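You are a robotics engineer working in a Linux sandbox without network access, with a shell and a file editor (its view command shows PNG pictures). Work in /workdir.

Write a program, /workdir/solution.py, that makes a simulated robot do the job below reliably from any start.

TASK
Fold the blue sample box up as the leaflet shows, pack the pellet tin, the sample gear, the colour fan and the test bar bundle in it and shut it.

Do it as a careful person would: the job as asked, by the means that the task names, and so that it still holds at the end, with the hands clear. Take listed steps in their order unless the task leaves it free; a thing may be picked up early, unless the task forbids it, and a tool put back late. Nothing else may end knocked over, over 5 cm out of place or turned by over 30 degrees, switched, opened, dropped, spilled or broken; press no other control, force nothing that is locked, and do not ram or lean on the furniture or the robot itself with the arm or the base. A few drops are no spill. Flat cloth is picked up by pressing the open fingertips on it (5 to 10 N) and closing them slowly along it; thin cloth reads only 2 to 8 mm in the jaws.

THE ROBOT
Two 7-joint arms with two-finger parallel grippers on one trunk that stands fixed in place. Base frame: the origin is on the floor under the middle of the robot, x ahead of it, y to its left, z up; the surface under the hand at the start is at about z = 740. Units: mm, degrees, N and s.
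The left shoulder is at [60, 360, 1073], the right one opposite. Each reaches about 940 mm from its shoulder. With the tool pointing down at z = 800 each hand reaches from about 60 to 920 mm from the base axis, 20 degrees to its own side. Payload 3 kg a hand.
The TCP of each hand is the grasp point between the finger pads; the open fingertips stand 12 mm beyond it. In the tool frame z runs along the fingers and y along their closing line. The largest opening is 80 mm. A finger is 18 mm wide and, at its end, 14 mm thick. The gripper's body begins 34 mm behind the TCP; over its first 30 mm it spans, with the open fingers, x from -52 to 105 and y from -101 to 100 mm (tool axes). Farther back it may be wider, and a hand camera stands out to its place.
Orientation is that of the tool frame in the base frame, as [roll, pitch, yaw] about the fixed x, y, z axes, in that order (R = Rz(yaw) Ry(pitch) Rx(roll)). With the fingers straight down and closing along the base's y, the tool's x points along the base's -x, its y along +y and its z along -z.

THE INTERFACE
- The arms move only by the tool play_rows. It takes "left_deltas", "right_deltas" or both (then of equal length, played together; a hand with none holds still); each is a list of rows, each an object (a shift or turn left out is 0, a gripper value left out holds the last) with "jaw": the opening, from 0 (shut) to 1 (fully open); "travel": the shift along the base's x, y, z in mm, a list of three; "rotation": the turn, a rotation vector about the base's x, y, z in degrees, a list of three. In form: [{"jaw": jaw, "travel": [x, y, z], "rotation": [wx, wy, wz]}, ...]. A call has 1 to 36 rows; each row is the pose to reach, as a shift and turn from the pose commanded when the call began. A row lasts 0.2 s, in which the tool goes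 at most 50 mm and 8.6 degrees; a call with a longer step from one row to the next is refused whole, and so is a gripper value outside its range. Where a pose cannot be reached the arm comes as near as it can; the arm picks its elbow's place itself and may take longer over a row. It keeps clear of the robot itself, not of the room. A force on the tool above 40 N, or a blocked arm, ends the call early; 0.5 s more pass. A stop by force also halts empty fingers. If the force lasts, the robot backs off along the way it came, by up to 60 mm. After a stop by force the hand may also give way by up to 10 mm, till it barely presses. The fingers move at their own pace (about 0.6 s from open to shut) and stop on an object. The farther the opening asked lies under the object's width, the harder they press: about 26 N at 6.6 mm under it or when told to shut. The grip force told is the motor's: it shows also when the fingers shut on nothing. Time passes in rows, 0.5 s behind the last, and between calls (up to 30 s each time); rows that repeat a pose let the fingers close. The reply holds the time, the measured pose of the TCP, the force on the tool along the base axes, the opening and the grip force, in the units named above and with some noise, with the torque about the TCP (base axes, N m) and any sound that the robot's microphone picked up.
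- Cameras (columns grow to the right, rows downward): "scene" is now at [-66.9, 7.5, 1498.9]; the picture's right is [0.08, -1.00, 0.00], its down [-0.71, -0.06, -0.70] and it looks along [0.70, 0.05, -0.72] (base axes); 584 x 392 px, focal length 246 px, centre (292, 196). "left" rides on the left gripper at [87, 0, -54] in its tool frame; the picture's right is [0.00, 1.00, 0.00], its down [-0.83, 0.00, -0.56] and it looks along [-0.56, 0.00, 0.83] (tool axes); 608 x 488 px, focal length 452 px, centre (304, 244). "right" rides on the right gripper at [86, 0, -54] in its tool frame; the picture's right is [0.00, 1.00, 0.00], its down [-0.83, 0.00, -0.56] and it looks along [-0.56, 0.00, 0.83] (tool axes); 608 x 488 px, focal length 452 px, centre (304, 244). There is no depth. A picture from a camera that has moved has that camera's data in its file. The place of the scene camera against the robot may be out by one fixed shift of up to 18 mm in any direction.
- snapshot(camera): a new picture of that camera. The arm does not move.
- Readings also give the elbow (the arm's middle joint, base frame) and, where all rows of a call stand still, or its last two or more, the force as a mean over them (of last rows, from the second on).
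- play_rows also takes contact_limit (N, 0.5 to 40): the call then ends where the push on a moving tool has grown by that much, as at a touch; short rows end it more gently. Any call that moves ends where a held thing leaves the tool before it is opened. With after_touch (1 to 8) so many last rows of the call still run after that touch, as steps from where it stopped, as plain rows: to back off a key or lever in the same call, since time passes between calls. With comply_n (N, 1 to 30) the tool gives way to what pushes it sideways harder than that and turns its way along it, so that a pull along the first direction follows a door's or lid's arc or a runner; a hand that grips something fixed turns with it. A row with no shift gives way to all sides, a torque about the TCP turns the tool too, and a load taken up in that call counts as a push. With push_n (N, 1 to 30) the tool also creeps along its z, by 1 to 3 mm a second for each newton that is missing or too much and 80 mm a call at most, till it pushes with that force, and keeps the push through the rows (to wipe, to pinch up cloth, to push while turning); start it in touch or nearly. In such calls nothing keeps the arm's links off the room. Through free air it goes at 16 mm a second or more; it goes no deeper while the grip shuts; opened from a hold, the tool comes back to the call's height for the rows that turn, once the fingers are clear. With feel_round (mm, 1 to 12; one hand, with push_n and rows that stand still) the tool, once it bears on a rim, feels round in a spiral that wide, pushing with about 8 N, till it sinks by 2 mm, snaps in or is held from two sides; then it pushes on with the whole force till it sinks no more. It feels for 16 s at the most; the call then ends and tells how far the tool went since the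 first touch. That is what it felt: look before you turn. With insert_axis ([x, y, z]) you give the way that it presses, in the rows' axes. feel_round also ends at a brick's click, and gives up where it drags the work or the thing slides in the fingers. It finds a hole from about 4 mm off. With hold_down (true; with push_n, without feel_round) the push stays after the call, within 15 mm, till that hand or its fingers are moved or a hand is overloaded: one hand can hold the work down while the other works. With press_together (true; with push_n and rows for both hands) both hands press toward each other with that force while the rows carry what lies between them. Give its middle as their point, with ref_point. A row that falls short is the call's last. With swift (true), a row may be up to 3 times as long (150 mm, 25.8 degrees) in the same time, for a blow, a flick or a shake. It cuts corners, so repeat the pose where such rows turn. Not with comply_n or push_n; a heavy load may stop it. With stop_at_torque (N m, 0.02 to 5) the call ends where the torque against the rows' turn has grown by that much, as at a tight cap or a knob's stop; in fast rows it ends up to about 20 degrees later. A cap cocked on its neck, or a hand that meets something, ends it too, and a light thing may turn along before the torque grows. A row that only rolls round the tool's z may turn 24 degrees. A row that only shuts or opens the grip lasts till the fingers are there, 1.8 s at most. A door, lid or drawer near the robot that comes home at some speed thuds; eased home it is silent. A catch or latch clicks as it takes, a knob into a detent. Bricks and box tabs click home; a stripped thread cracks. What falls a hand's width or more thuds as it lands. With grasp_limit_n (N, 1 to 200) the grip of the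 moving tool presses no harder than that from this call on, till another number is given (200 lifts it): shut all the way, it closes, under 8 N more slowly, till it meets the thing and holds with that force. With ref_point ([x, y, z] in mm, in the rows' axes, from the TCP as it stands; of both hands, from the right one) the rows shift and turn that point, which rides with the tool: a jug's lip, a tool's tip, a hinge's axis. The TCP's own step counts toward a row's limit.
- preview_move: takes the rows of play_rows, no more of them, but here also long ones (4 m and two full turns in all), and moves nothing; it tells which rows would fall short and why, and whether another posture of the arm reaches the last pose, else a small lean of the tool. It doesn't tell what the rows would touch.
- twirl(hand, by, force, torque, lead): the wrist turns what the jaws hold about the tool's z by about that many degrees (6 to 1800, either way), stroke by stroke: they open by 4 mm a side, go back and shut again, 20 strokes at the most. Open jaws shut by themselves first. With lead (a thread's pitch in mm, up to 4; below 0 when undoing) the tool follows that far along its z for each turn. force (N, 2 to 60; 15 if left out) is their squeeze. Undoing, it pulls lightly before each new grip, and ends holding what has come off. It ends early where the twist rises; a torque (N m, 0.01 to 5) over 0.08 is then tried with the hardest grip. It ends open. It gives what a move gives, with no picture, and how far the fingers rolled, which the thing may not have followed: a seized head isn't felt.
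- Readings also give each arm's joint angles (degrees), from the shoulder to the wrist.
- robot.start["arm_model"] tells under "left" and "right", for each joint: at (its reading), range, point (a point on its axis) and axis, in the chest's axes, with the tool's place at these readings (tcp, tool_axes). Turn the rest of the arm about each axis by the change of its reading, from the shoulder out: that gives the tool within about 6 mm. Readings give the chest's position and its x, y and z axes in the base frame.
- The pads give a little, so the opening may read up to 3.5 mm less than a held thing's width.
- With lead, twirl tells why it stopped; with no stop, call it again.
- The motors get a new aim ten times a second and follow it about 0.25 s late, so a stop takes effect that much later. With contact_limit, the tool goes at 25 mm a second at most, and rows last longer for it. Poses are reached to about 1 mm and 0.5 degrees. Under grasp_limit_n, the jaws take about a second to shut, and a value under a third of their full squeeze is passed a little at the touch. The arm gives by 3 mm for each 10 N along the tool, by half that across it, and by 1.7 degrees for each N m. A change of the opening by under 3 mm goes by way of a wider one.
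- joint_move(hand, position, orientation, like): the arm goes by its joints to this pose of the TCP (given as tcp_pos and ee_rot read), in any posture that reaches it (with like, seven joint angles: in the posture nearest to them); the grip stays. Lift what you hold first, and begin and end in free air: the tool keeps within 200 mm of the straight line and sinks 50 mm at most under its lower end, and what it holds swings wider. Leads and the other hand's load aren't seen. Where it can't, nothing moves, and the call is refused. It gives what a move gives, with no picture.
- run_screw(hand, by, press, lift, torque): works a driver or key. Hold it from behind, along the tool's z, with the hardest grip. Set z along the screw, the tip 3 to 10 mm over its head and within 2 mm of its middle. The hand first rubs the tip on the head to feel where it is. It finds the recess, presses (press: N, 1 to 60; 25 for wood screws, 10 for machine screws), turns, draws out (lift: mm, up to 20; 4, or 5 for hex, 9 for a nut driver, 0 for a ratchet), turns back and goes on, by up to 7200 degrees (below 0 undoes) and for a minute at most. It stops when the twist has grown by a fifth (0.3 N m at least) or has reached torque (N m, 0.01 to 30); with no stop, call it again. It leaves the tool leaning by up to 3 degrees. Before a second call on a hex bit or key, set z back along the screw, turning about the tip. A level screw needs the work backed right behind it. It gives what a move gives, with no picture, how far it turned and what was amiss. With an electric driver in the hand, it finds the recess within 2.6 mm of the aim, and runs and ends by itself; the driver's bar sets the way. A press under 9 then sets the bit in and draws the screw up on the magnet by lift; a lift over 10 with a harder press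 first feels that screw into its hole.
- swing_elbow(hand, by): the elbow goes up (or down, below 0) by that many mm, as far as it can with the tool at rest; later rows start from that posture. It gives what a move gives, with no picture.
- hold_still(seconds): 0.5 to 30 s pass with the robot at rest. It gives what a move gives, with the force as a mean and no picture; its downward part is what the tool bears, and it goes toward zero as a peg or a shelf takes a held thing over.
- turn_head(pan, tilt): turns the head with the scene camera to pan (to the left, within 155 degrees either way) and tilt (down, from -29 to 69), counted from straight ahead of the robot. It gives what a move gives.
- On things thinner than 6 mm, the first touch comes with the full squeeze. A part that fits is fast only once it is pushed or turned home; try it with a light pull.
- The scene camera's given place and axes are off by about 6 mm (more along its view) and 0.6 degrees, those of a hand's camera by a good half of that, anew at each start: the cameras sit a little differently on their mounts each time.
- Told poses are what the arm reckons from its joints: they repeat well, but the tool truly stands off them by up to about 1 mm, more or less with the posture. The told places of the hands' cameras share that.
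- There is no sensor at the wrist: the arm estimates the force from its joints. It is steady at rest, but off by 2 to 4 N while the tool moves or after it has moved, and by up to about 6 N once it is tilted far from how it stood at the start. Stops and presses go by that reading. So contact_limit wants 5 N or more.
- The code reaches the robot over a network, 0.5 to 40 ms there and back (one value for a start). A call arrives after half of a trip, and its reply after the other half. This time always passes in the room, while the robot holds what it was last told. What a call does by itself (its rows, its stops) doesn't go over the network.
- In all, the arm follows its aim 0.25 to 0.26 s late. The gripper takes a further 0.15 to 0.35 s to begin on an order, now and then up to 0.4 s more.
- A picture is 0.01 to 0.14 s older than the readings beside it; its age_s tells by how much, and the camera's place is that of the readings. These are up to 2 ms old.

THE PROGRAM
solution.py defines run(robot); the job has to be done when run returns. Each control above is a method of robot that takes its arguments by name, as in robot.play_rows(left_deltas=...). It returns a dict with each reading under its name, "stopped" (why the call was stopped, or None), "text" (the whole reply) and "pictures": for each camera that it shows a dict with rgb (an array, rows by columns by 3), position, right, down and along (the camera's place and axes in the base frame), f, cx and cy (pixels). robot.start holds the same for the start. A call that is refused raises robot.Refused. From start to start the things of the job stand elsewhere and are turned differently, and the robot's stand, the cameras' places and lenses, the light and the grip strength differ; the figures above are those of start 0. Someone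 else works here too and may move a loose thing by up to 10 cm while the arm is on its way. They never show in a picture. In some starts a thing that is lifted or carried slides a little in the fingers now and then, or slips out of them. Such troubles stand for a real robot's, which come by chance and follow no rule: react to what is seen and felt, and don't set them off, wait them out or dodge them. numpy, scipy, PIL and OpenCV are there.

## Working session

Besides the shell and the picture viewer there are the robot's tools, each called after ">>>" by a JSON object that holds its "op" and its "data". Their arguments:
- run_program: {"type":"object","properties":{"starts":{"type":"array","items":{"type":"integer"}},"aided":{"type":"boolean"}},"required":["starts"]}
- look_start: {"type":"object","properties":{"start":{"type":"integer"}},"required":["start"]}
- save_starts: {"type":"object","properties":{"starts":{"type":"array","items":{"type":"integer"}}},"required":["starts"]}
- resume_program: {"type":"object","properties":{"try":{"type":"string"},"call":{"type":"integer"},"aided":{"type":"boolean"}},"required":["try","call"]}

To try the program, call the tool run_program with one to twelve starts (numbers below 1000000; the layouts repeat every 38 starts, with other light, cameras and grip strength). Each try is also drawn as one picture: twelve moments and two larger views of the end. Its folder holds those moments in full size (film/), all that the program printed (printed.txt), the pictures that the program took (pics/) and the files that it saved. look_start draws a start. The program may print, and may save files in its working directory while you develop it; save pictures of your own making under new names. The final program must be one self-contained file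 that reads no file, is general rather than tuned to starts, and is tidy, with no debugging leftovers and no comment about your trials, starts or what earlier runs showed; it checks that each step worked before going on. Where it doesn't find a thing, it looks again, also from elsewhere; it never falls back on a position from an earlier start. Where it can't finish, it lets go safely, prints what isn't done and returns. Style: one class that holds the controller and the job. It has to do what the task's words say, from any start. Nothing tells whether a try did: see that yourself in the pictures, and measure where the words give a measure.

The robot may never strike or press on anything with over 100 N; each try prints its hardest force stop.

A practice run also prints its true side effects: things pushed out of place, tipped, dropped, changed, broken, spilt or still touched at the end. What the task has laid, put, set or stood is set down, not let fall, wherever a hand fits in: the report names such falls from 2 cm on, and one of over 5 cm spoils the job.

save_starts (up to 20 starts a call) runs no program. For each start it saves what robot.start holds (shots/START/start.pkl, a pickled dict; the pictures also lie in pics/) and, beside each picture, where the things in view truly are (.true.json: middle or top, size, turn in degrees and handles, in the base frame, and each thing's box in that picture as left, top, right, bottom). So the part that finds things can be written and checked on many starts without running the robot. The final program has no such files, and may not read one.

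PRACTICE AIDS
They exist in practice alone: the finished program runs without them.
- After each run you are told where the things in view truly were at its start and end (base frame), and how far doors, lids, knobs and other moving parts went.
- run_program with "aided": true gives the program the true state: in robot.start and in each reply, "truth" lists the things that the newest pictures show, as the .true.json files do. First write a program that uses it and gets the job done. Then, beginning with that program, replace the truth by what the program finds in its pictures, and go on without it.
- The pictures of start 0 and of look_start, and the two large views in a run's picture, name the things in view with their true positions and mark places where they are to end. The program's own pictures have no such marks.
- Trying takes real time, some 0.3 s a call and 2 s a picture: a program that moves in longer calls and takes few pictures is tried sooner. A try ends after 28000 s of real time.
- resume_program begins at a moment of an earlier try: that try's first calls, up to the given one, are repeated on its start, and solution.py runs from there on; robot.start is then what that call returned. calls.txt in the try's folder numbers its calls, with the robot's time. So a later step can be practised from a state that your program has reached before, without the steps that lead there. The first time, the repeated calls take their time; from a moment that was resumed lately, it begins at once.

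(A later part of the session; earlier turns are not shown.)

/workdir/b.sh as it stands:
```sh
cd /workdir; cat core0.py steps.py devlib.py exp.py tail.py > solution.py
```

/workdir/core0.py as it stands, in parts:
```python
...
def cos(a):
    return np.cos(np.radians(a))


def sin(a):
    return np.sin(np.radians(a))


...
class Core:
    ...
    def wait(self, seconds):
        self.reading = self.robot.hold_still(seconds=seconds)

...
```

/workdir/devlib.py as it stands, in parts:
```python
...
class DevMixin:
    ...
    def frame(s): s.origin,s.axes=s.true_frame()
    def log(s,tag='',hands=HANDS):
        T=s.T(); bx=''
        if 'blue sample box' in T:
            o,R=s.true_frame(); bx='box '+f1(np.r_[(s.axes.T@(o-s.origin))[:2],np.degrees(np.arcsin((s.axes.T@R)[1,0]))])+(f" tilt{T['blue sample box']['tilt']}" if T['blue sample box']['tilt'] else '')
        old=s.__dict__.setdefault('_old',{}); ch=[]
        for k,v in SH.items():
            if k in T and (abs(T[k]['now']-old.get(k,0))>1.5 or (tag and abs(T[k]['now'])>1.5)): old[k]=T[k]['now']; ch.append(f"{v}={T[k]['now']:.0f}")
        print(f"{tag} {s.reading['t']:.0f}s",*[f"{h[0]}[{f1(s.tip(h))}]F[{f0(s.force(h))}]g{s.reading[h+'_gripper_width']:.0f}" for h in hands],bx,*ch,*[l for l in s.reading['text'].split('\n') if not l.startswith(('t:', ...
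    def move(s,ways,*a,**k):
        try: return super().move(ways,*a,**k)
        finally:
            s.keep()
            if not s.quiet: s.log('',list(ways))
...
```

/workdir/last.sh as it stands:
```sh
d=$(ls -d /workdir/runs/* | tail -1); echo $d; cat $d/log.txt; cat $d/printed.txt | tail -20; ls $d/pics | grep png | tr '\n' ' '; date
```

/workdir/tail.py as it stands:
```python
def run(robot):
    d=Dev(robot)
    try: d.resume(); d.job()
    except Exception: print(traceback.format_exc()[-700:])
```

>>> {"op": "resume_program", "data": {"try": "041_start12", "call": 162, "aided": true}}

```text
start 12: the program ran to its end; ended at 366 s after 9 calls; force stops 1, the hardest at 43 N; side effects: sb box front is still touched; sb box roll is still touched; sb box lid is still touched; sb box flap is still touched; picture: runs/042_start12/film.png
truly, at the start (base frame, mm): blue sample box middle [558.0, 20.0, 741.0], turned 7.0 degrees; pellet tin middle [603.0, -330.0, 749.0], turned -19.0 degrees; blue sample box inside top [558.0, 22.0, 743.0], turned 7.0 degrees; sample gear middle [857.0, -206.0, 748.0], turned -154.0 degrees; colour fan middle [733.0, 462.0, 748.0], turned 65.0 degrees; test bar bundle middle [495.0, 426.0, 748.0], turned -66.0 degrees; blue sample box left lid wing middle [425.0, 228.0, 741.0], turned to 0.0 degrees (shut 90.0, open 0.0); blue sample box left front ear middle [456.0, -105.0, 741.0], turned to -0.0 degrees (shut 90.0, open 0.0); blue sample box inner wall middle [579.0, -148.0, 741.0], turned to -0.0 degrees (shut 90.0, open 0.0); blue sample box lid middle [532.0, 238.0, 741.0], turned to 0.0 degrees (shut 90.0, open 0.0); blue sample box lid flap middle [520.0, 340.0, 741.0], turned to 0.0 degrees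 (shut 90.0, open 0.0); blue sample box wall top middle [575.0, -120.0, 741.0], turned to -0.0 degrees (shut 90.0, open 0.0); blue sample box front wall middle [572.0, -91.0, 741.0], turned to -0.0 degrees (shut 90.0, open 0.0); blue sample box left back ear middle [429.0, 117.0, 741.0], turned to 0.0 degrees (shut 90.0, open 0.0); blue sample box back wall middle [545.0, 132.0, 741.0], turned to -0.0 degrees (shut 90.0, open 0.0); blue sample box right lid wing middle [637.0, 254.0, 741.0], turned to 0.0 degrees (shut 90.0, open 0.0)
truly, at the end (base frame, mm): blue sample box middle [562.0, 20.0, 741.0], turned 8.0 degrees; pellet tin middle [603.0, -330.0, 749.0], turned -19.0 degrees; colour fan middle [733.0, 462.0, 748.0], turned 65.0 degrees; test bar bundle middle [495.0, 426.0, 748.0], turned -66.0 degrees; blue sample box wall top middle [574.0, -63.0, 793.0], turned to 82.6 degrees (shut 90.0, open 0.0); blue sample box lid middle [561.0, 29.0, 822.0], turned to 68.4 degrees (shut 90.0, open 0.0); blue sample box lid flap middle [572.0, -53.0, 832.0], turned to 89.4 degrees (shut 90.0, open 0.0); blue sample box front wall middle [574.0, -66.0, 767.0], turned to 89.5 degrees (shut 90.0, open 0.0); blue sample box inner wall middle [573.0, -59.0, 768.0], turned to 96.5 degrees (shut 90.0, open 0.0); blue sample box left lid wing middle [477.0, 7.0, 805.0], turned to 93.0 degrees (shut 90.0, open 0.0); blue sample box right lid wing middle [647.0, 31.0, 805.0], turned to 94.9 degrees (shut 90.0, open 0.0); blue sample box left side middle [471.0, 7.0, 767.0], turned to 88.8 degrees (shut 90.0, open 0.0); leaflet middle [912.0, 139.0, 873.0], turned -93.0 degrees
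truly, parts that move: blue sample box left lid wing turns from 90 (shut) to 0 (open) degrees: 0 at the start, 0 to 93.1 on the way, 93 at the end; blue sample box left front ear turns from 90 (shut) to 0 (open) degrees: -0 at the start, -0 to -0 on the way, -0 at the end; blue sample box inner wall turns from 90 (shut) to 0 (open) degrees: -0 at the start, -0 to 96.5 on the way, 96.5 at the end; blue sample box lid turns from 90 (shut) to 0 (open) degrees: 0 at the start, 0 to 68.4 on the way, 68.4 at the end; blue sample box lid flap turns from 90 (shut) to 0 (open) degrees: 0 at the start, 0 to 98.1 on the way, 89.4 at the end; blue sample box wall top turns from 90 (shut) to 0 (open) degrees: -0 at the start, -0 to 82.7 on the way, 82.6 at the end; blue sample box front wall turns from 90 (shut) to 0 (open) degrees: -0 at the start, -0 to 89.5 on the way, 89.5 at the end; blue sample box left back ear turns from 90 (shut) to 0 (open) degrees: 0 at the start, 0 to 90 on the way, 90 at the end
```

```bash
cd /workdir && ./last.sh | tail -19
```

```text
 364s l[2.0,-5.3,89.1]F[-11,17,26]g0 box 1.4,-2.2,-0.8 RBE=91
 366s l[2.9,-7.6,90.1]F[-2,-0,3]g1 box 5.6,-4.2,-1.8 LBE=90 stopped in row 2 (left hand): the force on the tool passed its limit at 43 N (the readings are from after the stop); the commanded pose is now the measured one
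ne 365, in run
    def run(pts,**k): s.move({'left':list(pts)},**k)
                      ~~~~~~^^^^^^^^^^^^^^^^^^^^^^^^
  File "solution.py", line 334, in move
    try: return super().move(ways,*a,**k)
                ~~~~~~~~~~~~^^^^^^^^^^^^^
  File "solution.py", line 75, in move
    self.play(rows, **options)
    ~~~~~~~~~^^^^^^^^^^^^^^^^^
  File "solution.py", line 309, in play
    return super().play(rows,**k)
           ~~~~~~~~~~~~^^^^^^^^^^
  File "solution.py", line 92, in play
    raise Trouble(stopped)
<run_path>.Trouble: stopped in row 2 (left hand): the force on the tool passed its limit at 43 N (the readings are from after the stop); the commanded pose is now the measured one

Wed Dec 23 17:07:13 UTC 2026ls: cannot access '/workdir/runs/042_start12/pics': No such file or directory
```

```bash
cd /workdir
cat > exp.py <<'E'
class Dev(DevMixin,Steps):
    def job(s):
        s.frame()
        at=s.lid_at
        def arc(r,e,lean): return at(r*cos(e),r*sin(e)+2,lean)
        def run(pts,**k): s.move({'left':list(pts)},**k)
        run([arc(270,26,40),arc(165,26,45),arc(160,55,45),arc(155,70,45),arc(150,85,40),arc(145,95,35)],speed=80)
        def lid(a,L,back=0): return at(back-L*sin(a)+1.5*cos(a),52.7+L*cos(a)+1.5*sin(a)+max(0,17.4*sin(a-75)),max(15,55-a))
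        run([lid(*p) for p in ((20,96),(35,99),(50,102),(58,104),(64,106))],speed=40)
        s.move({'right':[([0,-89,57],)]},speed=30)
        run([lid(72.5,107)],speed=20)
        s.move({'right':[([0,-79,60],)]},speed=15)
        for p in ((76,108),(79,109)):
            run([lid(*p)],speed=20)
        s.move({'right':[([0,-130,70],)]})
        for p in ((84,112),(90,114),(93,115)):
            run([lid(*p)],speed=20)
        s.wait(10); s.log('SHUT')
        run([at(-115,150,15)],speed=30); s.wait(3); s.log('FREE')
E
./b.sh
```

```text
(no output)
```

>>> {"op": "resume_program", "data": {"try": "041_start12", "call": 162, "aided": true}}

```text
start 12: the program ran to its end; ended at 386 s after 14 calls; force stops 0; side effects: sb box lid is still touched; picture: runs/043_start12/film.png
truly, at the start (base frame, mm): blue sample box middle [558.0, 20.0, 741.0], turned 7.0 degrees; pellet tin middle [603.0, -330.0, 749.0], turned -19.0 degrees; blue sample box inside top [558.0, 22.0, 743.0], turned 7.0 degrees; sample gear middle [857.0, -206.0, 748.0], turned -154.0 degrees; colour fan middle [733.0, 462.0, 748.0], turned 65.0 degrees; test bar bundle middle [495.0, 426.0, 748.0], turned -66.0 degrees; blue sample box left lid wing middle [425.0, 228.0, 741.0], turned to 0.0 degrees (shut 90.0, open 0.0); blue sample box left front ear middle [456.0, -105.0, 741.0], turned to -0.0 degrees (shut 90.0, open 0.0); blue sample box inner wall middle [579.0, -148.0, 741.0], turned to -0.0 degrees (shut 90.0, open 0.0); blue sample box lid middle [532.0, 238.0, 741.0], turned to 0.0 degrees (shut 90.0, open 0.0); blue sample box lid flap middle [520.0, 340.0, 741.0], turned to 0.0 degrees (shut 90.0, open 0.0); blue sample box wall top middle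 [575.0, -120.0, 741.0], turned to -0.0 degrees (shut 90.0, open 0.0); blue sample box front wall middle [572.0, -91.0, 741.0], turned to -0.0 degrees (shut 90.0, open 0.0); blue sample box left back ear middle [429.0, 117.0, 741.0], turned to 0.0 degrees (shut 90.0, open 0.0); blue sample box back wall middle [545.0, 132.0, 741.0], turned to -0.0 degrees (shut 90.0, open 0.0); blue sample box right lid wing middle [637.0, 254.0, 741.0], turned to 0.0 degrees (shut 90.0, open 0.0)
truly, at the end (base frame, mm): blue sample box middle [560.0, 7.0, 741.0], turned 9.0 degrees; pellet tin middle [603.0, -330.0, 749.0], turned -19.0 degrees; colour fan middle [733.0, 462.0, 748.0], turned 65.0 degrees; test bar bundle middle [495.0, 426.0, 748.0], turned -66.0 degrees; blue sample box lid flap middle [566.0, -31.0, 883.0], turned to 97.6 degrees (shut 90.0, open 0.0); blue sample box wall top middle [573.0, -76.0, 793.0], turned to 82.6 degrees (shut 90.0, open 0.0); blue sample box front wall middle [573.0, -79.0, 767.0], turned to 89.5 degrees (shut 90.0, open 0.0); blue sample box lid middle [554.0, 41.0, 846.0], turned to 58.5 degrees (shut 90.0, open 0.0); blue sample box inner wall middle [572.0, -72.0, 768.0], turned to 96.5 degrees (shut 90.0, open 0.0); blue sample box right lid wing middle [641.0, 39.0, 833.0], turned to 94.7 degrees (shut 90.0, open 0.0); blue sample box left lid wing middle [472.0, 12.0, 833.0], turned to 92.9 degrees (shut 90.0, open 0.0); blue sample box left side middle [469.0, -8.0, 767.0], turned to 89.5 degrees (shut 90.0, open 0.0); blue sample box right side middle [650.0, 21.0, 767.0], turned to 89.5 degrees (shut 90.0, open 0.0); blue sample box back wall middle [545.0, 96.0, 767.0], turned to 79.9 degrees (shut 90.0, open 0.0); blue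 sample box left back ear middle [484.0, 79.0, 767.0], turned to 88.9 degrees (shut 90.0, open 0.0); blue sample box right back ear middle [609.0, 99.0, 767.0], turned to 88.9 degrees (shut 90.0, open 0.0)
truly, parts that move: blue sample box left lid wing turns from 90 (shut) to 0 (open) degrees: 0 at the start, 0 to 93 on the way, 92.9 at the end; blue sample box left front ear turns from 90 (shut) to 0 (open) degrees: -0 at the start, -0 to -0 on the way, -0 at the end; blue sample box inner wall turns from 90 (shut) to 0 (open) degrees: -0 at the start, -0 to 96.5 on the way, 96.5 at the end; blue sample box lid turns from 90 (shut) to 0 (open) degrees: 0 at the start, 0 to 92 on the way, 58.5 at the end; blue sample box lid flap turns from 90 (shut) to 0 (open) degrees: 0 at the start, 0 to 114.5 on the way, 97.6 at the end; blue sample box wall top turns from 90 (shut) to 0 (open) degrees: -0 at the start, -0 to 82.6 on the way, 82.6 at the end; blue sample box front wall turns from 90 (shut) to 0 (open) degrees: -0 at the start, -0 to 89.7 on the way, 89.5 at the end; blue sample box left back ear turns from 90 (shut) to 0 (open) degrees: 0 at the start, 0 to 90 on the way, 88.9 at the end
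```

```bash
cd /workdir && ./last.sh | cut -c1-200 | head -20
```

```text
/workdir/runs/043_start12
state from /workdir/runs/041_start12/state.pkl 348.5
 354s l[0.8,81.8,141.8]F[-2,1,0]g0 box 0.1,-0.0,-0.1 LS=89 RS=89 LBE=89 RBE=89 FW=90 WT=83 BW=80 LID=24 FL=89 LW=93 RW=95
 358s l[0.2,0.2,98.2]F[-2,2,2]g0 box -0.1,0.0,-0.0 BW=90 LID=64
 359s r[0.2,-89.8,57.6]F[-2,-1,1]g80 box -0.0,0.0,0.0
 360s l[0.9,-6.6,85.1]F[-3,2,7]g0 box 0.8,-1.5,0.1 LID=71
 361s r[-0.1,-79.4,60.5]F[-1,-3,0]g80 box 0.5,-1.4,-0.2 FL=106
 362s l[0.9,-9.5,78.5]F[-1,-0,3]g0 box 0.9,-2.2,-0.3 LID=75 FL=109
 363s l[0.3,-11.5,73.5]F[-2,-1,3]g0 box 0.8,-2.4,-0.3 LID=78 FL=114
 364s r[-0.1,-130.5,70.2]F[-0,-0,1]g80 box 0.3,-3.2,-0.2 FL=98
 365s l[0.1,-16.2,66.3]F[-2,-1,2]g0 box 0.2,-6.2,-0.3 LID=83
 367s l[0.7,-18.9,56.8]F[-2,-0,3]g0 box 0.9,-7.5,-0.4 LID=89
 368s l[0.7,-19.9,52.5]F[-2,2,3]g0 box 0.8,-8.5,-0.3 LID=92
SHUT 378s l[0.7,-20.0,52.4]F[-2,2,3]g0 r[0.0,-130.3,70.1]F[-0,-1,0]g80 box 0.8,-8.5,-0.3 LS=90 RS=90 LBE=90 RBE=90 FW=90 WT=83 BW=90 LID=92 FL=98 LW=93 RW=95
 382s l[0.9,-19.8,146.9]F[-3,0,-0]g0 box 1.0,-16.8,-0.6 BW=80 LID=58
FREE 386s l[0.7,-19.9,146.7]F[-2,-0,-0]g0 r[0.0,-130.3,70.1]F[-1,-0,1]g80 box 1.0,-16.8,-0.6 LS=90 RS=90 LBE=89 RBE=89 FW=90 WT=83 BW=80 LID=58 FL=98 LW=93 RW=95
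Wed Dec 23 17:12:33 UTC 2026ls: cannot access '/workdir/runs/043_start12/pics': No such file or directory
```

```bash
cd /workdir && ls && cat core0.py
```

```text
D23.pkl
b.sh
core0.py
devlib.py
exp.py
exp_all.py
exp_front.py
exp_pair.py
fitc.py
kin.py
last.sh
lib0.py
log.txt
mont.py
ortho.py
pics
runs
shots
show_truth.py
solution.py
start0
steps.py
tail.py
import re
import numpy as np
import cv2
from scipy.spatial.transform import Rotation

HANDS = ("left", "right")
TIP = 12.0


def cos(a):
    return np.cos(np.radians(a))


def sin(a):
    return np.sin(np.radians(a))


def turn(x=0.0, y=0.0, z=0.0):
    return Rotation.from_rotvec([x, y, z], degrees=True).as_matrix()


def stance(yaw=0.0, lean_u=0.0, lean_v=0.0):
    return turn(-lean_v, lean_u) @ turn(z=yaw) @ np.diag([-1.0, 1.0, -1.0])


class Trouble(Exception):
    pass


class Core:
    def __init__(self, robot):
        self.robot = robot
        self.reading = robot.start
        self.origin = np.array([0.0, 0.0, 740.0])
        self.axes = np.eye(3)
        self.aim = {}
        self.carrying = False
        self.gap = {h: min(80.0, self.reading[h + "_gripper_width"]) for h in HANDS}
        for hand in HANDS:
            self.aim[hand] = self.measured(hand)

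    def measured(self, hand):
        rotation = Rotation.from_euler("xyz", self.reading[hand + "_ee_rot"], degrees=True)
        return np.array(self.reading[hand + "_tcp_pos"], float), rotation.as_matrix()

    def tip(self, hand, aimed=False):
        place, axes = self.aim[hand] if aimed else self.measured(hand)
        return self.axes.T @ (place + TIP * axes[:, 2] - self.origin)

    def force(self, hand):
        return self.axes.T @ np.array(self.reading[hand + "_force"])

    def move(self, ways, speed=200.0, dwell=0, **options):
        """ways: hand -> list of (tip, stance, gap)"""
        now = {h: (*self.aim[h], self.gap[h]) for h in ways}
        rows = {h: [] for h in ways}
        for leg in range(max(len(w) for w in ways.values())):
            goal, count = {}, 1
            for hand, way in ways.items():
                place, axes, gap = now[hand]
                tip, new_axes, new_gap = (*way[leg], None, None)[:3] if leg < len(way) else (None,) * 3
                new_axes = axes if new_axes is None else self.axes @ new_axes
                tip = place + TIP * axes[:, 2] if tip is None else self.origin + self.axes @ np.array(tip, float)
                goal[hand] = (tip - TIP * new_axes[:, 2], new_axes, gap if new_gap is None else new_gap)
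                angle = np.degrees(Rotation.from_matrix(new_axes @ axes.T).magnitude())
                count = max(count, int(np.ceil(max(np.linalg.norm(goal[hand][0] - place) / (0.2 * speed), angle / 8.0))))
            for hand in ways:
                (place, axes, gap), (new_place, new_axes, new_gap) = now[hand], goal[hand]
                swing = Rotation.from_matrix(new_axes @ axes.T).as_rotvec(degrees=True)
                for part in np.arange(1, count + 1) / count:
                    rows[hand].append((place + part * (new_place - place), turn(*(part * swing)) @ axes, gap + part * (new_gap - gap)))
            now = goal
        for hand in ways:
            rows[hand] += rows[hand][-1:] * dwell
        self.play(rows, **options)

    def play(self, rows, **options):
        while any(rows.values()):
            deltas = {h + "_deltas": [self.delta(h, *row) for row in rows[h][:36]] for h in rows}
            self.reading = self.robot.play_rows(**deltas, **options)
            stopped, done = self.reading["stopped"], 36
            for hand in rows:
                *self.aim[hand], self.gap[hand] = rows[hand][:36][-1]
            if stopped:
                done = int(re.search(r"row (\d+)|$", stopped).group(1) or 1)
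                count = len(rows[hand])
                for hand in HANDS:
                    rows.setdefault(hand, [(*self.aim[hand], self.gap[hand])] * count)
                    rows[hand].insert(done - 1, rows[hand][done - 1])
                    self.aim[hand] = self.measured(hand)
                if self.carrying or "left the tool" not in stopped:
                    raise Trouble(stopped)
            elif "out of reach" in self.reading["text"]:
                for hand in rows:
                    self.aim[hand] = self.measured(hand)
                raise Trouble("reach")
            rows = {h: rows[h][done:] for h in rows}

    def delta(self, hand, place, axes, gap):
        start, start_axes = self.aim[hand]
        swing = Rotation.from_matrix(axes @ start_axes.T).as_rotvec(degrees=True)
        return {"travel": (place - start).tolist(), "rotation": swing.tolist(), "jaw": float(np.clip(gap / 80.0, 0, 1))}

    def go(self, hand, tip=None, axes=None, gap=None, **options):
        self.move({hand: [(tip, axes, gap)]}, **options)

    def trace(self, hand, tips, **options):
        self.move({hand: [(tip,) for tip in tips]}, **options)

    def wait(self, seconds):
        self.reading = self.robot.hold_still(seconds=seconds)

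    def settle(self, hand):
        self.aim[hand] = (self.measured(hand)[0], self.aim[hand][1])
```

```bash
cd /workdir && cat steps.py && cat devlib.py && cat exp.py && cat exp_all.py tail.py b.sh last.sh
```

```text
SHOULDER={'left':np.array([60,360,0.]),'right':np.array([60,-360,0.])}
class Steps(Core):
    def corner(self, axes, direction, gap=0.0):
        """Offset from the tip's middle to the part of the finger ends that lies foremost along direction."""
        along = axes.T @ np.array(direction, float)
        side = np.where(np.abs(along[:2]) > 0.2, np.sign(along[:2]), 0.0)
        return axes[:, :2] @ (side * [8.7, 14.0 + gap / 2])
    def drop(self, axes, gap=0.0):
        return np.abs(axes[2, :2]) @ [8.7, 14.0 + gap / 2]
    def hop(self, targets, height=80.0):
        ways = {}
        for hand, (tip, axes, gap) in targets.items():
            here = self.tip(hand, True)
            ways[hand] = [([*here[:2], max(here[2], height)],), ([*tip[:2], max(tip[2], height)], axes, gap), (tip,)]
        self.move(ways)
    def give(self, hand, force):
        """How far beyond a contact the hand has to aim to press with this force."""
        outward = self.axes.T @ (self.aim[hand][0] - SHOULDER[hand])
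        soft = np.array([*0.6 * outward[:2] / np.linalg.norm(outward[:2]), 0.8])
        return 0.28 * np.array(force, float) + 0.3 * soft * (soft @ force)
    def hold(self, hand, u, v, axes, gap, against=(0, 0), force=16.0, height=80.0, level=3.0):
        spot = np.array([u, v, level + self.drop(axes, gap)])
        self.hop({hand: (spot + [0, 0, 5], axes, gap)}, height)
        self.trace(hand, [spot - [0, 0, 1], spot + self.give(hand, [0, 0, -0.6 * force])], speed=15, dwell=2)
        spot[2] = self.tip(hand)[2]
        softness = np.clip((spot - self.tip(hand, True))[2] / self.give(hand, [0, 0, max(self.force(hand)[2], 1)])[2], 0.6, 1.5)
        self.trace(hand, [spot + softness * self.give(hand, [*against, -force])], speed=15)
    def feel_table(self, spots):
        """Touch the flat card with the fingertips; gives the height at which they just clear the table."""
        self.hop({h: ([*spot, 7], axes, gap) for h, (spot, axes, gap) in spots.items()}, 30)
        self.move({h: [([*spots[h][0], 0.5],)] for h in spots}, speed=12, dwell=1)
        return {h: self.tip(h)[2] - 2.2 for h in spots}
    def fold(self, hand, hinge, out, yaw, width, angle, seconds, aside=0):
        hinge, out, up = np.array([*hinge, 0.0]), np.array([*out, 0.0]), np.array([0, 0, 1.0])
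        low = 0.0
        def at(r, a, lean, lift=0.0, push=0.0):
            axes = stance(yaw, *(lean * out[:2]))
            z = r * sin(a) + lift + np.interp(a, [0, 90, 180], [low, 1.5, 3])
            bend = min(a / 4, 4) * (push > 0)
            force = -out * (push * cos(a) + bend * sin(a)) + up * (bend * cos(a) - push * sin(a))
            return hinge + out * (r * cos(a) + sin(a)) + up * z - self.corner(axes, -out) + self.give(hand, force), axes, 0
        self.hop({hand: at(width - 11, 0, 0, 7)}, height=12)
        self.move({hand: [at(width - 11, 0, 0, 0.5)]}, speed=12, dwell=1)
        low = self.tip(hand)[2] - 2.6
        self.move({hand: [at(width - 11, 0, 0, 6), at(width + 6, 0, -3, 5)]}, speed=50)
        self.move({hand: [at(width + 4, 0, -3), at(width - 2, 0, -3, 0, 2)]}, speed=12)
        for _ in range(4):
            lag = (self.tip(hand) - self.tip(hand, True)) @ out
            if lag > 1.5:
                break
            hinge -= 2.5 * out
            self.move({hand: [at(width - 2, 0, -3, 0, 2)]}, speed=12)
        shift = (self.tip(hand) - at(width, 0, -3)[0]) @ out
        print('low',low,'shift',shift)
        hinge += out * shift
        self.move({hand: [at(width - 1, 0, -3, 0, 16)]}, speed=12)
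        self.move({hand: [at(width - 1.5, a, -3, 0, 16) for a in (8, 16, 22, 30)]}, speed=30)
        clear = at(width + 5, 25, -3)
        hinge[1] += aside
        self.move({hand: [clear, at(width + 5, 0, 0, 3)]}, speed=60)
        self.move({hand: [at(width + 2, 0, 0, 0.8), at(width - 5.5, 0, 0, 0.5)]}, speed=15)
        for aa in ((10,20,32,45,60,75,90,105,120,132,(132+angle)/2,angle),):
            self.move({hand: [at(width - np.interp(a, [0, 20, 45, 70], [5.5, 6.5, 8.5, 9.5]), a, min(25, 0.6 * a, 180-a)) for a in aa]}, speed=35)
        self.wait(seconds); self.log('held')
        self.move({hand: [at(width - 9, a, 25) for a in (140, 120, 100, 85, 70)] + [at(width - 9, 70, 25, 40)]}, speed=80)
    def sides(self):
        self.hop({"left": ([143, 10, 12], stance(), 0), "right": ([-45, -10, 12], stance(0, -15), 80)})
        self.hold("right", -45, -10, stance(0, -15), 80, (7, 0), 27, height=12)
        self.fold("left", (91.5, 0), (1, 0), 0, 51.5, 146, 18, 42)
        if self.ang('right side')<50: raise Trouble('x')
        self.hop({"right": ([-150, 0, 12], stance(), 0)}, height=12)
        self.hold("left", 18, 10, stance(0, 25), 80, (-7, 0), 27)
        self.fold("right", (-91.5, 0), (-1, 0), 0, 51.5, 146, 18, -42)
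        if self.ang('left side')<50: raise Trouble('x')
    def flap(self):
        self.hop({"left": ([15, 400, 80], stance(), 0), "right": ([-110, 60, 80], stance(), 80)})
        self.hop({"left": ([0, 345, 80], stance(-90), 0), "right": ([0, 150, 80], stance(90), 80)})
        self.frame()
        self.hold("right", 0, 188, stance(90), 80, (0, 7), 25)
        self.fold("left", (0, 300.7), (0, 1), -90, 42.3, 166, 8)
    def wings(self):
        self.hop({"left": ([140, 300, 80], stance(), 0), "right": ([-45, -60, 80], stance(), 80)})
        self.frame()
        self.hold("right", -45, 195, stance(0, -15), 80, (7, 0), 27)
        self.fold("left", (87, 210), (1, 0), 0, 42, 165, 8, 38)
        self.hop({"right": ([-140, 235, 12], stance(), 0)}, height=12)
        self.frame()
        self.hold("left", 15, 250, stance(0, 25), 80, (-7, 0), 27)
        self.fold("right", (-87, 240), (-1, 0), 0, 42, 165, 8, -40)
    def lid_at(self,v,z,lean):
        axes=stance(-90,0,lean)
        return np.array([0,86.5+v,z])-self.corner(axes,[0,-1,0]),axes,0
    def back(self, far=214.2):
        s=self
        at=s.lid_at
        def arc(r,e,lean): return at(r*cos(e),r*sin(e)+2,lean)
        def run(pts,**k): s.move({'left':list(pts)},**k)
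        def grip(e,gap,pull=0.0,up=22):
            axes=stance(0,0,-6-0.9*e)
            return np.array([0,86.5+(far+pull)*cos(e),1.5+(far+pull)*sin(e)])-up*axes[:,2],axes,gap
        s.hold('right',-91.5,-15,stance(0,-15),80,(0,0),22,level=51)
        s.hop({'left':grip(0,36)})
        run([grip(0,0)],dwell=3)
        for e in (15,30,45): run([grip(x,0,3) for x in (e-7.5,e)],speed=80)
        s.wait(5)
        run([grip(x,0,1) for x in (37,30,23)],speed=80)
        run([grip(23,50)],dwell=3)
        run([grip(23,50,0,80)]); s.log('BROKEN')
        s.hop({'right':([0,-80,100],stance(90,0,-25),80)})
        s.hold('right',0,-77,stance(90,0,-25),80,(0,4),22,level=54)
        run([arc(far+60,35,20),arc(far+40,20,22),at(far+15,14,22)],speed=150); s.snap('left')
        run([at(far-24,14,22),at(far-28,45,32)],speed=40)
        for r,e in ((190,30),(190,50),(192,70),(194,88),(195,100)):
            run([arc(r,e-8,40),arc(r,e,40)],speed=80)
        s.wait(8)
        run([arc(195,e,40) for e in (85,70,55,42)]+[arc(260,42,30)],speed=150); s.log('BACK')
    def shut(self):
        s=self
        at=s.lid_at
        def arc(r,e,lean): return at(r*cos(e),r*sin(e)+2,lean)
        def run(pts,**k): s.move({'left':list(pts)},**k)
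        run([arc(200,42,45),arc(185,55,45),arc(165,70,45),arc(150,85,40),arc(145,95,35)],speed=80)
        for a,L in ((20,96),(35,99),(50,102),(58,104),(66,106),(72,108),(78,110),(84,112),(90,114),(93,115)):
            run([at(-L*sin(a)+1.5*cos(a),52.7+L*cos(a)+1.5*sin(a)+max(0,17.4*sin(a-75)),max(15,55-a))],speed=30)
        s.wait(10); s.log('SHUT')
        run([at(-115,120,15)],speed=30); s.wait(3); s.log('FREE')
    def front(self):
        s = self
        U = 50
        def at(d,z,gap,lean,lu,part):
            axes=stance(0,lu,-lean)
            return np.array([U,-86.5+d,z])-axes[:,1]*part, axes, gap
        def lead(d,z,gap,lean=0,lu=0): return at(d,z,gap,lean,lu,14+gap/2)
        def back(d,z,gap,lean=0,lu=0): return at(d,z,gap,lean,lu,-gap/2)
        def run(f,pts,**k): s.move({'right':[f(*p) for p in pts]},**k)
        s.hop({'right':lead(-113,5,0)})
        s.hold('left',-20,50,stance(0,12,22),0,(0,-2),20)
        run(lead,[(-113,-1.8,0)],speed=12,dwell=1)
        low=s.tip('right')[2]+0.5
        run(lead,[(-113,low+.2,0),(-113,low+.2,0),(-110,low,0),(-104.5,low,0)],speed=12)
        run(lead,[(-(104.5-a/25)*cos(a),(104.5-a/25)*sin(a)+low,0,a*.6) for a in (4,8,15,22,30,40,50)],speed=50)
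        run(lead,((-51,86,0,33),(-35,88,0,38),(-18,86,0,43),(4,81,0,46),(18,78,0,36)),speed=40,dwell=5)
        run(lead,((5,98,0,36),(-50,110,0,36),(-95,85,0,36),(-85,45,0,36)),speed=120)
        run(lead,((-58,49,0,35),(-38,60,20,35),(-18,65,44,35),(-2,66,48,33),(10,65,48,32),(26,65,39,34)),speed=30)
        run(back,((-1.5,38,42,30),(-1.5,38,44,20),(-1.5,37,42,12),(-2,34,38,3)),speed=12)
        for p in ((-2,22,36,0,3),(-2,14,30,0,3),(-2,15.5,24,1,3),(-2,17,18,2,3),(-1.5,19,9,3,3)):
            run(back,[p],speed=15,dwell=2)
        run(back,[(-1,5,9,0,3)],speed=12,dwell=1)
        s.log('PINCH')
        run(back,[(-8.6,18,24,0,5)],dwell=3)
        run(back,[(-8.6,80,24,0,5)])
    def ear(self, hand, side, end, angle, seconds):
        axes = stance(0, 0, 6 * end)
        hinge = np.array([side * 94.0, end * 83.3, 33.0])
        def at(a, r=45):
            along = np.array([-side * sin(a), end * cos(a), 0])
            push = np.array([-side * cos(a), -end * sin(a), 0])
            return hinge + r * along - 1.5 * push - self.corner(axes, push) * [1, 1, 0]
        self.hop({hand: (at(-25), axes, 0)})
        self.trace(hand, [at(a) for a in np.linspace(15, angle, 9)], speed=70)
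        self.wait(seconds)
        self.trace(hand, [at(a) for a in (120, 90, 60)] + [at(60) + [0, 0, 45]], speed=120)
    def ears(self):
        self.frame()
        self.hop({"left": ([0, 215, 80], stance(), 80), "right": ([-120, -130, 80], stance(), 0)})
        self.hold("left", 0, 215, stance(), 80)
        for side in (-1, 1):
            self.ear("right", side, -1, 148, 2)
        self.frame()
        self.hop({"left": ([120, 130, 80], stance(), 0), "right": ([0, -172, 80], stance(90, 0, -12), 80)})
        self.hold("right", 0, -172, stance(90, 0, -12), 80)
        for side in (1, -1):
            self.ear("left", side, 1, 148, 2)

import time, traceback
np.set_printoptions(precision=1,suppress=True,linewidth=200)
_f=open('log.txt','w')
def print(*a):
    _f.write(' '.join(str(x) for x in a)+'\n'); _f.flush()
SH={'left side':'LS','right side':'RS','left front ear':'LFE','right front ear':'RFE','left back ear':'LBE','right back ear':'RBE','front wall':'FW','wall top':'WT','inner wall':'IW','back wall':'BW','lid':'LID','lid flap':'FL','left lid wing':'LW','right lid wing':'RW'}
PIV={'left side':(-91.5,0),'right side':(91.5,0),'front wall':(0,-86.5),'back wall':(0,86.5)}
def f1(v): return ','.join(f'{x:.1f}' for x in v)
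def f0(v): return ','.join(f'{x:.0f}' for x in v)
HB=np.array([[-9,9,-62,62,0,46],[-20,20,-102,102,46,76],[-32,32,-100,100,76,112],[-45,45,-45,45,112,300],[-52,-20,-18,18,50,100],[68,105,-22,22,48,95],[20,90,-15,15,80,115]],float)
HP=np.concatenate([np.stack(np.meshgrid(*[np.linspace(b[2*i],b[2*i+1],int((b[2*i+1]-b[2*i])/16)+2) for i in range(3)]),-1).reshape(-1,3) for b in HB])
def handgap(a,b):
    W=a[0]+(HP*[1,1,-1]+[0,0,12])@a[1].T
    P=((W-b[0])@b[1]-[0,0,12])*[1,1,-1]
    return np.linalg.norm(np.maximum(np.maximum(HB[None,:,0::2]-P[:,None],P[:,None]-HB[None,:,1::2]),0),axis=2).min()
class DevMixin:
    def play(s,rows,**k):
        n=max(len(r) for r in rows.values())
        g=[handgap(*[rows[h][i] if h in rows else s.aim[h] for h in HANDS]) for i in range(n-1,-1,-3)]
        if min(g)<15: print('!!handgap',round(min(g)))
        return super().play(rows,**k)
    quiet=False
    def T(s): return {t['name'].replace('blue sample box ',''):t for t in s.reading.get('truth',[])}
    def ang(s,n): return s.T().get(n,{}).get('now',np.nan)
    def true_frame(s):
        T=s.T(); b=T['blue sample box']; A=[(0,0)];B=[b['centre'][:2]]
        for k,p in PIV.items():
            if k in T: A.append(p);B.append(T[k]['pivot'][:2])
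        a=np.radians(b['yaw']);ev=np.array([-np.sin(a),np.cos(a)])
        for k in('lid','lid flap','inner wall','wall top'):
            if k in T:
                for w in('pivot','centre'): B.append(T[k][w][:2]);A.append((0,(np.array(B[-1])-B[0])@ev))
        A=np.array(A,float);B=np.array(B);a0=A-A.mean(0);b0=B-B.mean(0)
        yaw=np.degrees(np.arctan2((a0[:,0]*b0[:,1]-a0[:,1]*b0[:,0]).sum(),(a0*b0).sum()))
        R=turn(z=yaw); return np.r_[B.mean(0)-R[:2,:2]@A.mean(0),740.],R
    def frame(s): s.origin,s.axes=s.true_frame()
    def log(s,tag='',hands=HANDS):
        T=s.T(); bx=''
        if 'blue sample box' in T:
            o,R=s.true_frame(); bx='box '+f1(np.r_[(s.axes.T@(o-s.origin))[:2],np.degrees(np.arcsin((s.axes.T@R)[1,0]))])+(f" tilt{T['blue sample box']['tilt']}" if T['blue sample box']['tilt'] else '')
        old=s.__dict__.setdefault('_old',{}); ch=[]
        for k,v in SH.items():
            if k in T and (abs(T[k]['now']-old.get(k,0))>1.5 or (tag and abs(T[k]['now'])>1.5)): old[k]=T[k]['now']; ch.append(f"{v}={T[k]['now']:.0f}")
        print(f"{tag} {s.reading['t']:.0f}s",*[f"{h[0]}[{f1(s.tip(h))}]F[{f0(s.force(h))}]g{s.reading[h+'_gripper_width']:.0f}" for h in hands],bx,*ch,*[l for l in s.reading['text'].split('\n') if not l.startswith(('t:','left_','right_','chest','head','left joints','right joints','stops so'))])
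    def move(s,ways,*a,**k):
        try: return super().move(ways,*a,**k)
        finally:
            s.keep()
            if not s.quiet: s.log('',list(ways))
    def snap(s,*cams):
        for c in cams: s.reading=s.robot.snapshot(camera=c)
    def keep(s):
        import pickle
        K=s.__dict__.setdefault('_kept',[])
        K.append((s.reading['t'],np.r_[s.reading['left_tcp_pos'],s.reading['right_tcp_pos']],pickle.dumps({k:v for k,v in s.__dict__.items() if k not in('robot','reading') and k[0]!='_'})))
        pickle.dump(K,open('state.pkl','wb'))
        D=s.__dict__.setdefault('_D',[])
        for h in HANDS: D.append(dict(t=s.reading['t'],h=h,aim=s.aim[h],meas=s.measured(h),q=s.reading[h+'_joint angles'],F=s.reading[h+'_force'],T=s.reading[h+'_wrist_torque']))
        pickle.dump(D,open('D.pkl','wb'))
    def resume(s):
        import pickle,glob
        if s.reading['t']<1: return
        P=np.r_[s.reading['left_tcp_pos'],s.reading['right_tcp_pos']]
        for f in sorted(glob.glob('/workdir/runs/*/state.pkl'))[::-1]:
            for t,p,st in pickle.load(open(f,'rb'))[::-1]:
                if abs(t-s.reading['t'])<1.5 and np.abs(p-P).max()<1.5:
                    s.__dict__.update(pickle.loads(st)); print('state from',f,t); s.quiet=False; return
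        print('no state: resync')
        s.move({h:[(s.tip(h,True)+[0,0,12],)] for h in HANDS},dwell=2)
        for h in HANDS: s.aim[h]=s.measured(h)
class Dev(DevMixin,Steps):
    def job(s):
        s.frame()
        at=s.lid_at
        def arc(r,e,lean): return at(r*cos(e),r*sin(e)+2,lean)
        def run(pts,**k): s.move({'left':list(pts)},**k)
        run([arc(270,26,40),arc(165,26,45),arc(160,55,45),arc(155,70,45),arc(150,85,40),arc(145,95,35)],speed=80)
        def lid(a,L,back=0): return at(back-L*sin(a)+1.5*cos(a),52.7+L*cos(a)+1.5*sin(a)+max(0,17.4*sin(a-75)),max(15,55-a))
        run([lid(*p) for p in ((20,96),(35,99),(50,102),(58,104),(64,106))],speed=40)
        s.move({'right':[([0,-89,57],)]},speed=30)
        run([lid(72.5,107)],speed=20)
        s.move({'right':[([0,-79,60],)]},speed=15)
        for p in ((76,108),(79,109)):
            run([lid(*p)],speed=20)
        s.move({'right':[([0,-130,70],)]})
        for p in ((84,112),(90,114),(93,115)):
            run([lid(*p)],speed=20)
        s.wait(10); s.log('SHUT')
        run([at(-115,150,15)],speed=30); s.wait(3); s.log('FREE')
class Dev(DevMixin,Steps):
    def job(s):
        s.frame()
        s.sides(); s.log('SIDES')
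        s.quiet=True
        s.ears(); s.log('EARS')
        s.quiet=False
        s.frame()
        s.front(); s.log('FRONT'); s.snap('left','right')
def run(robot):
    d=Dev(robot)
    try: d.resume(); d.job()
    except Exception: print(traceback.format_exc()[-700:])
cd /workdir; cat core0.py steps.py devlib.py exp.py tail.py > solution.py
d=$(ls -d /workdir/runs/* | tail -1); echo $d; cat $d/log.txt; cat $d/printed.txt | tail -20; ls $d/pics | grep png | tr '\n' ' '; date
```

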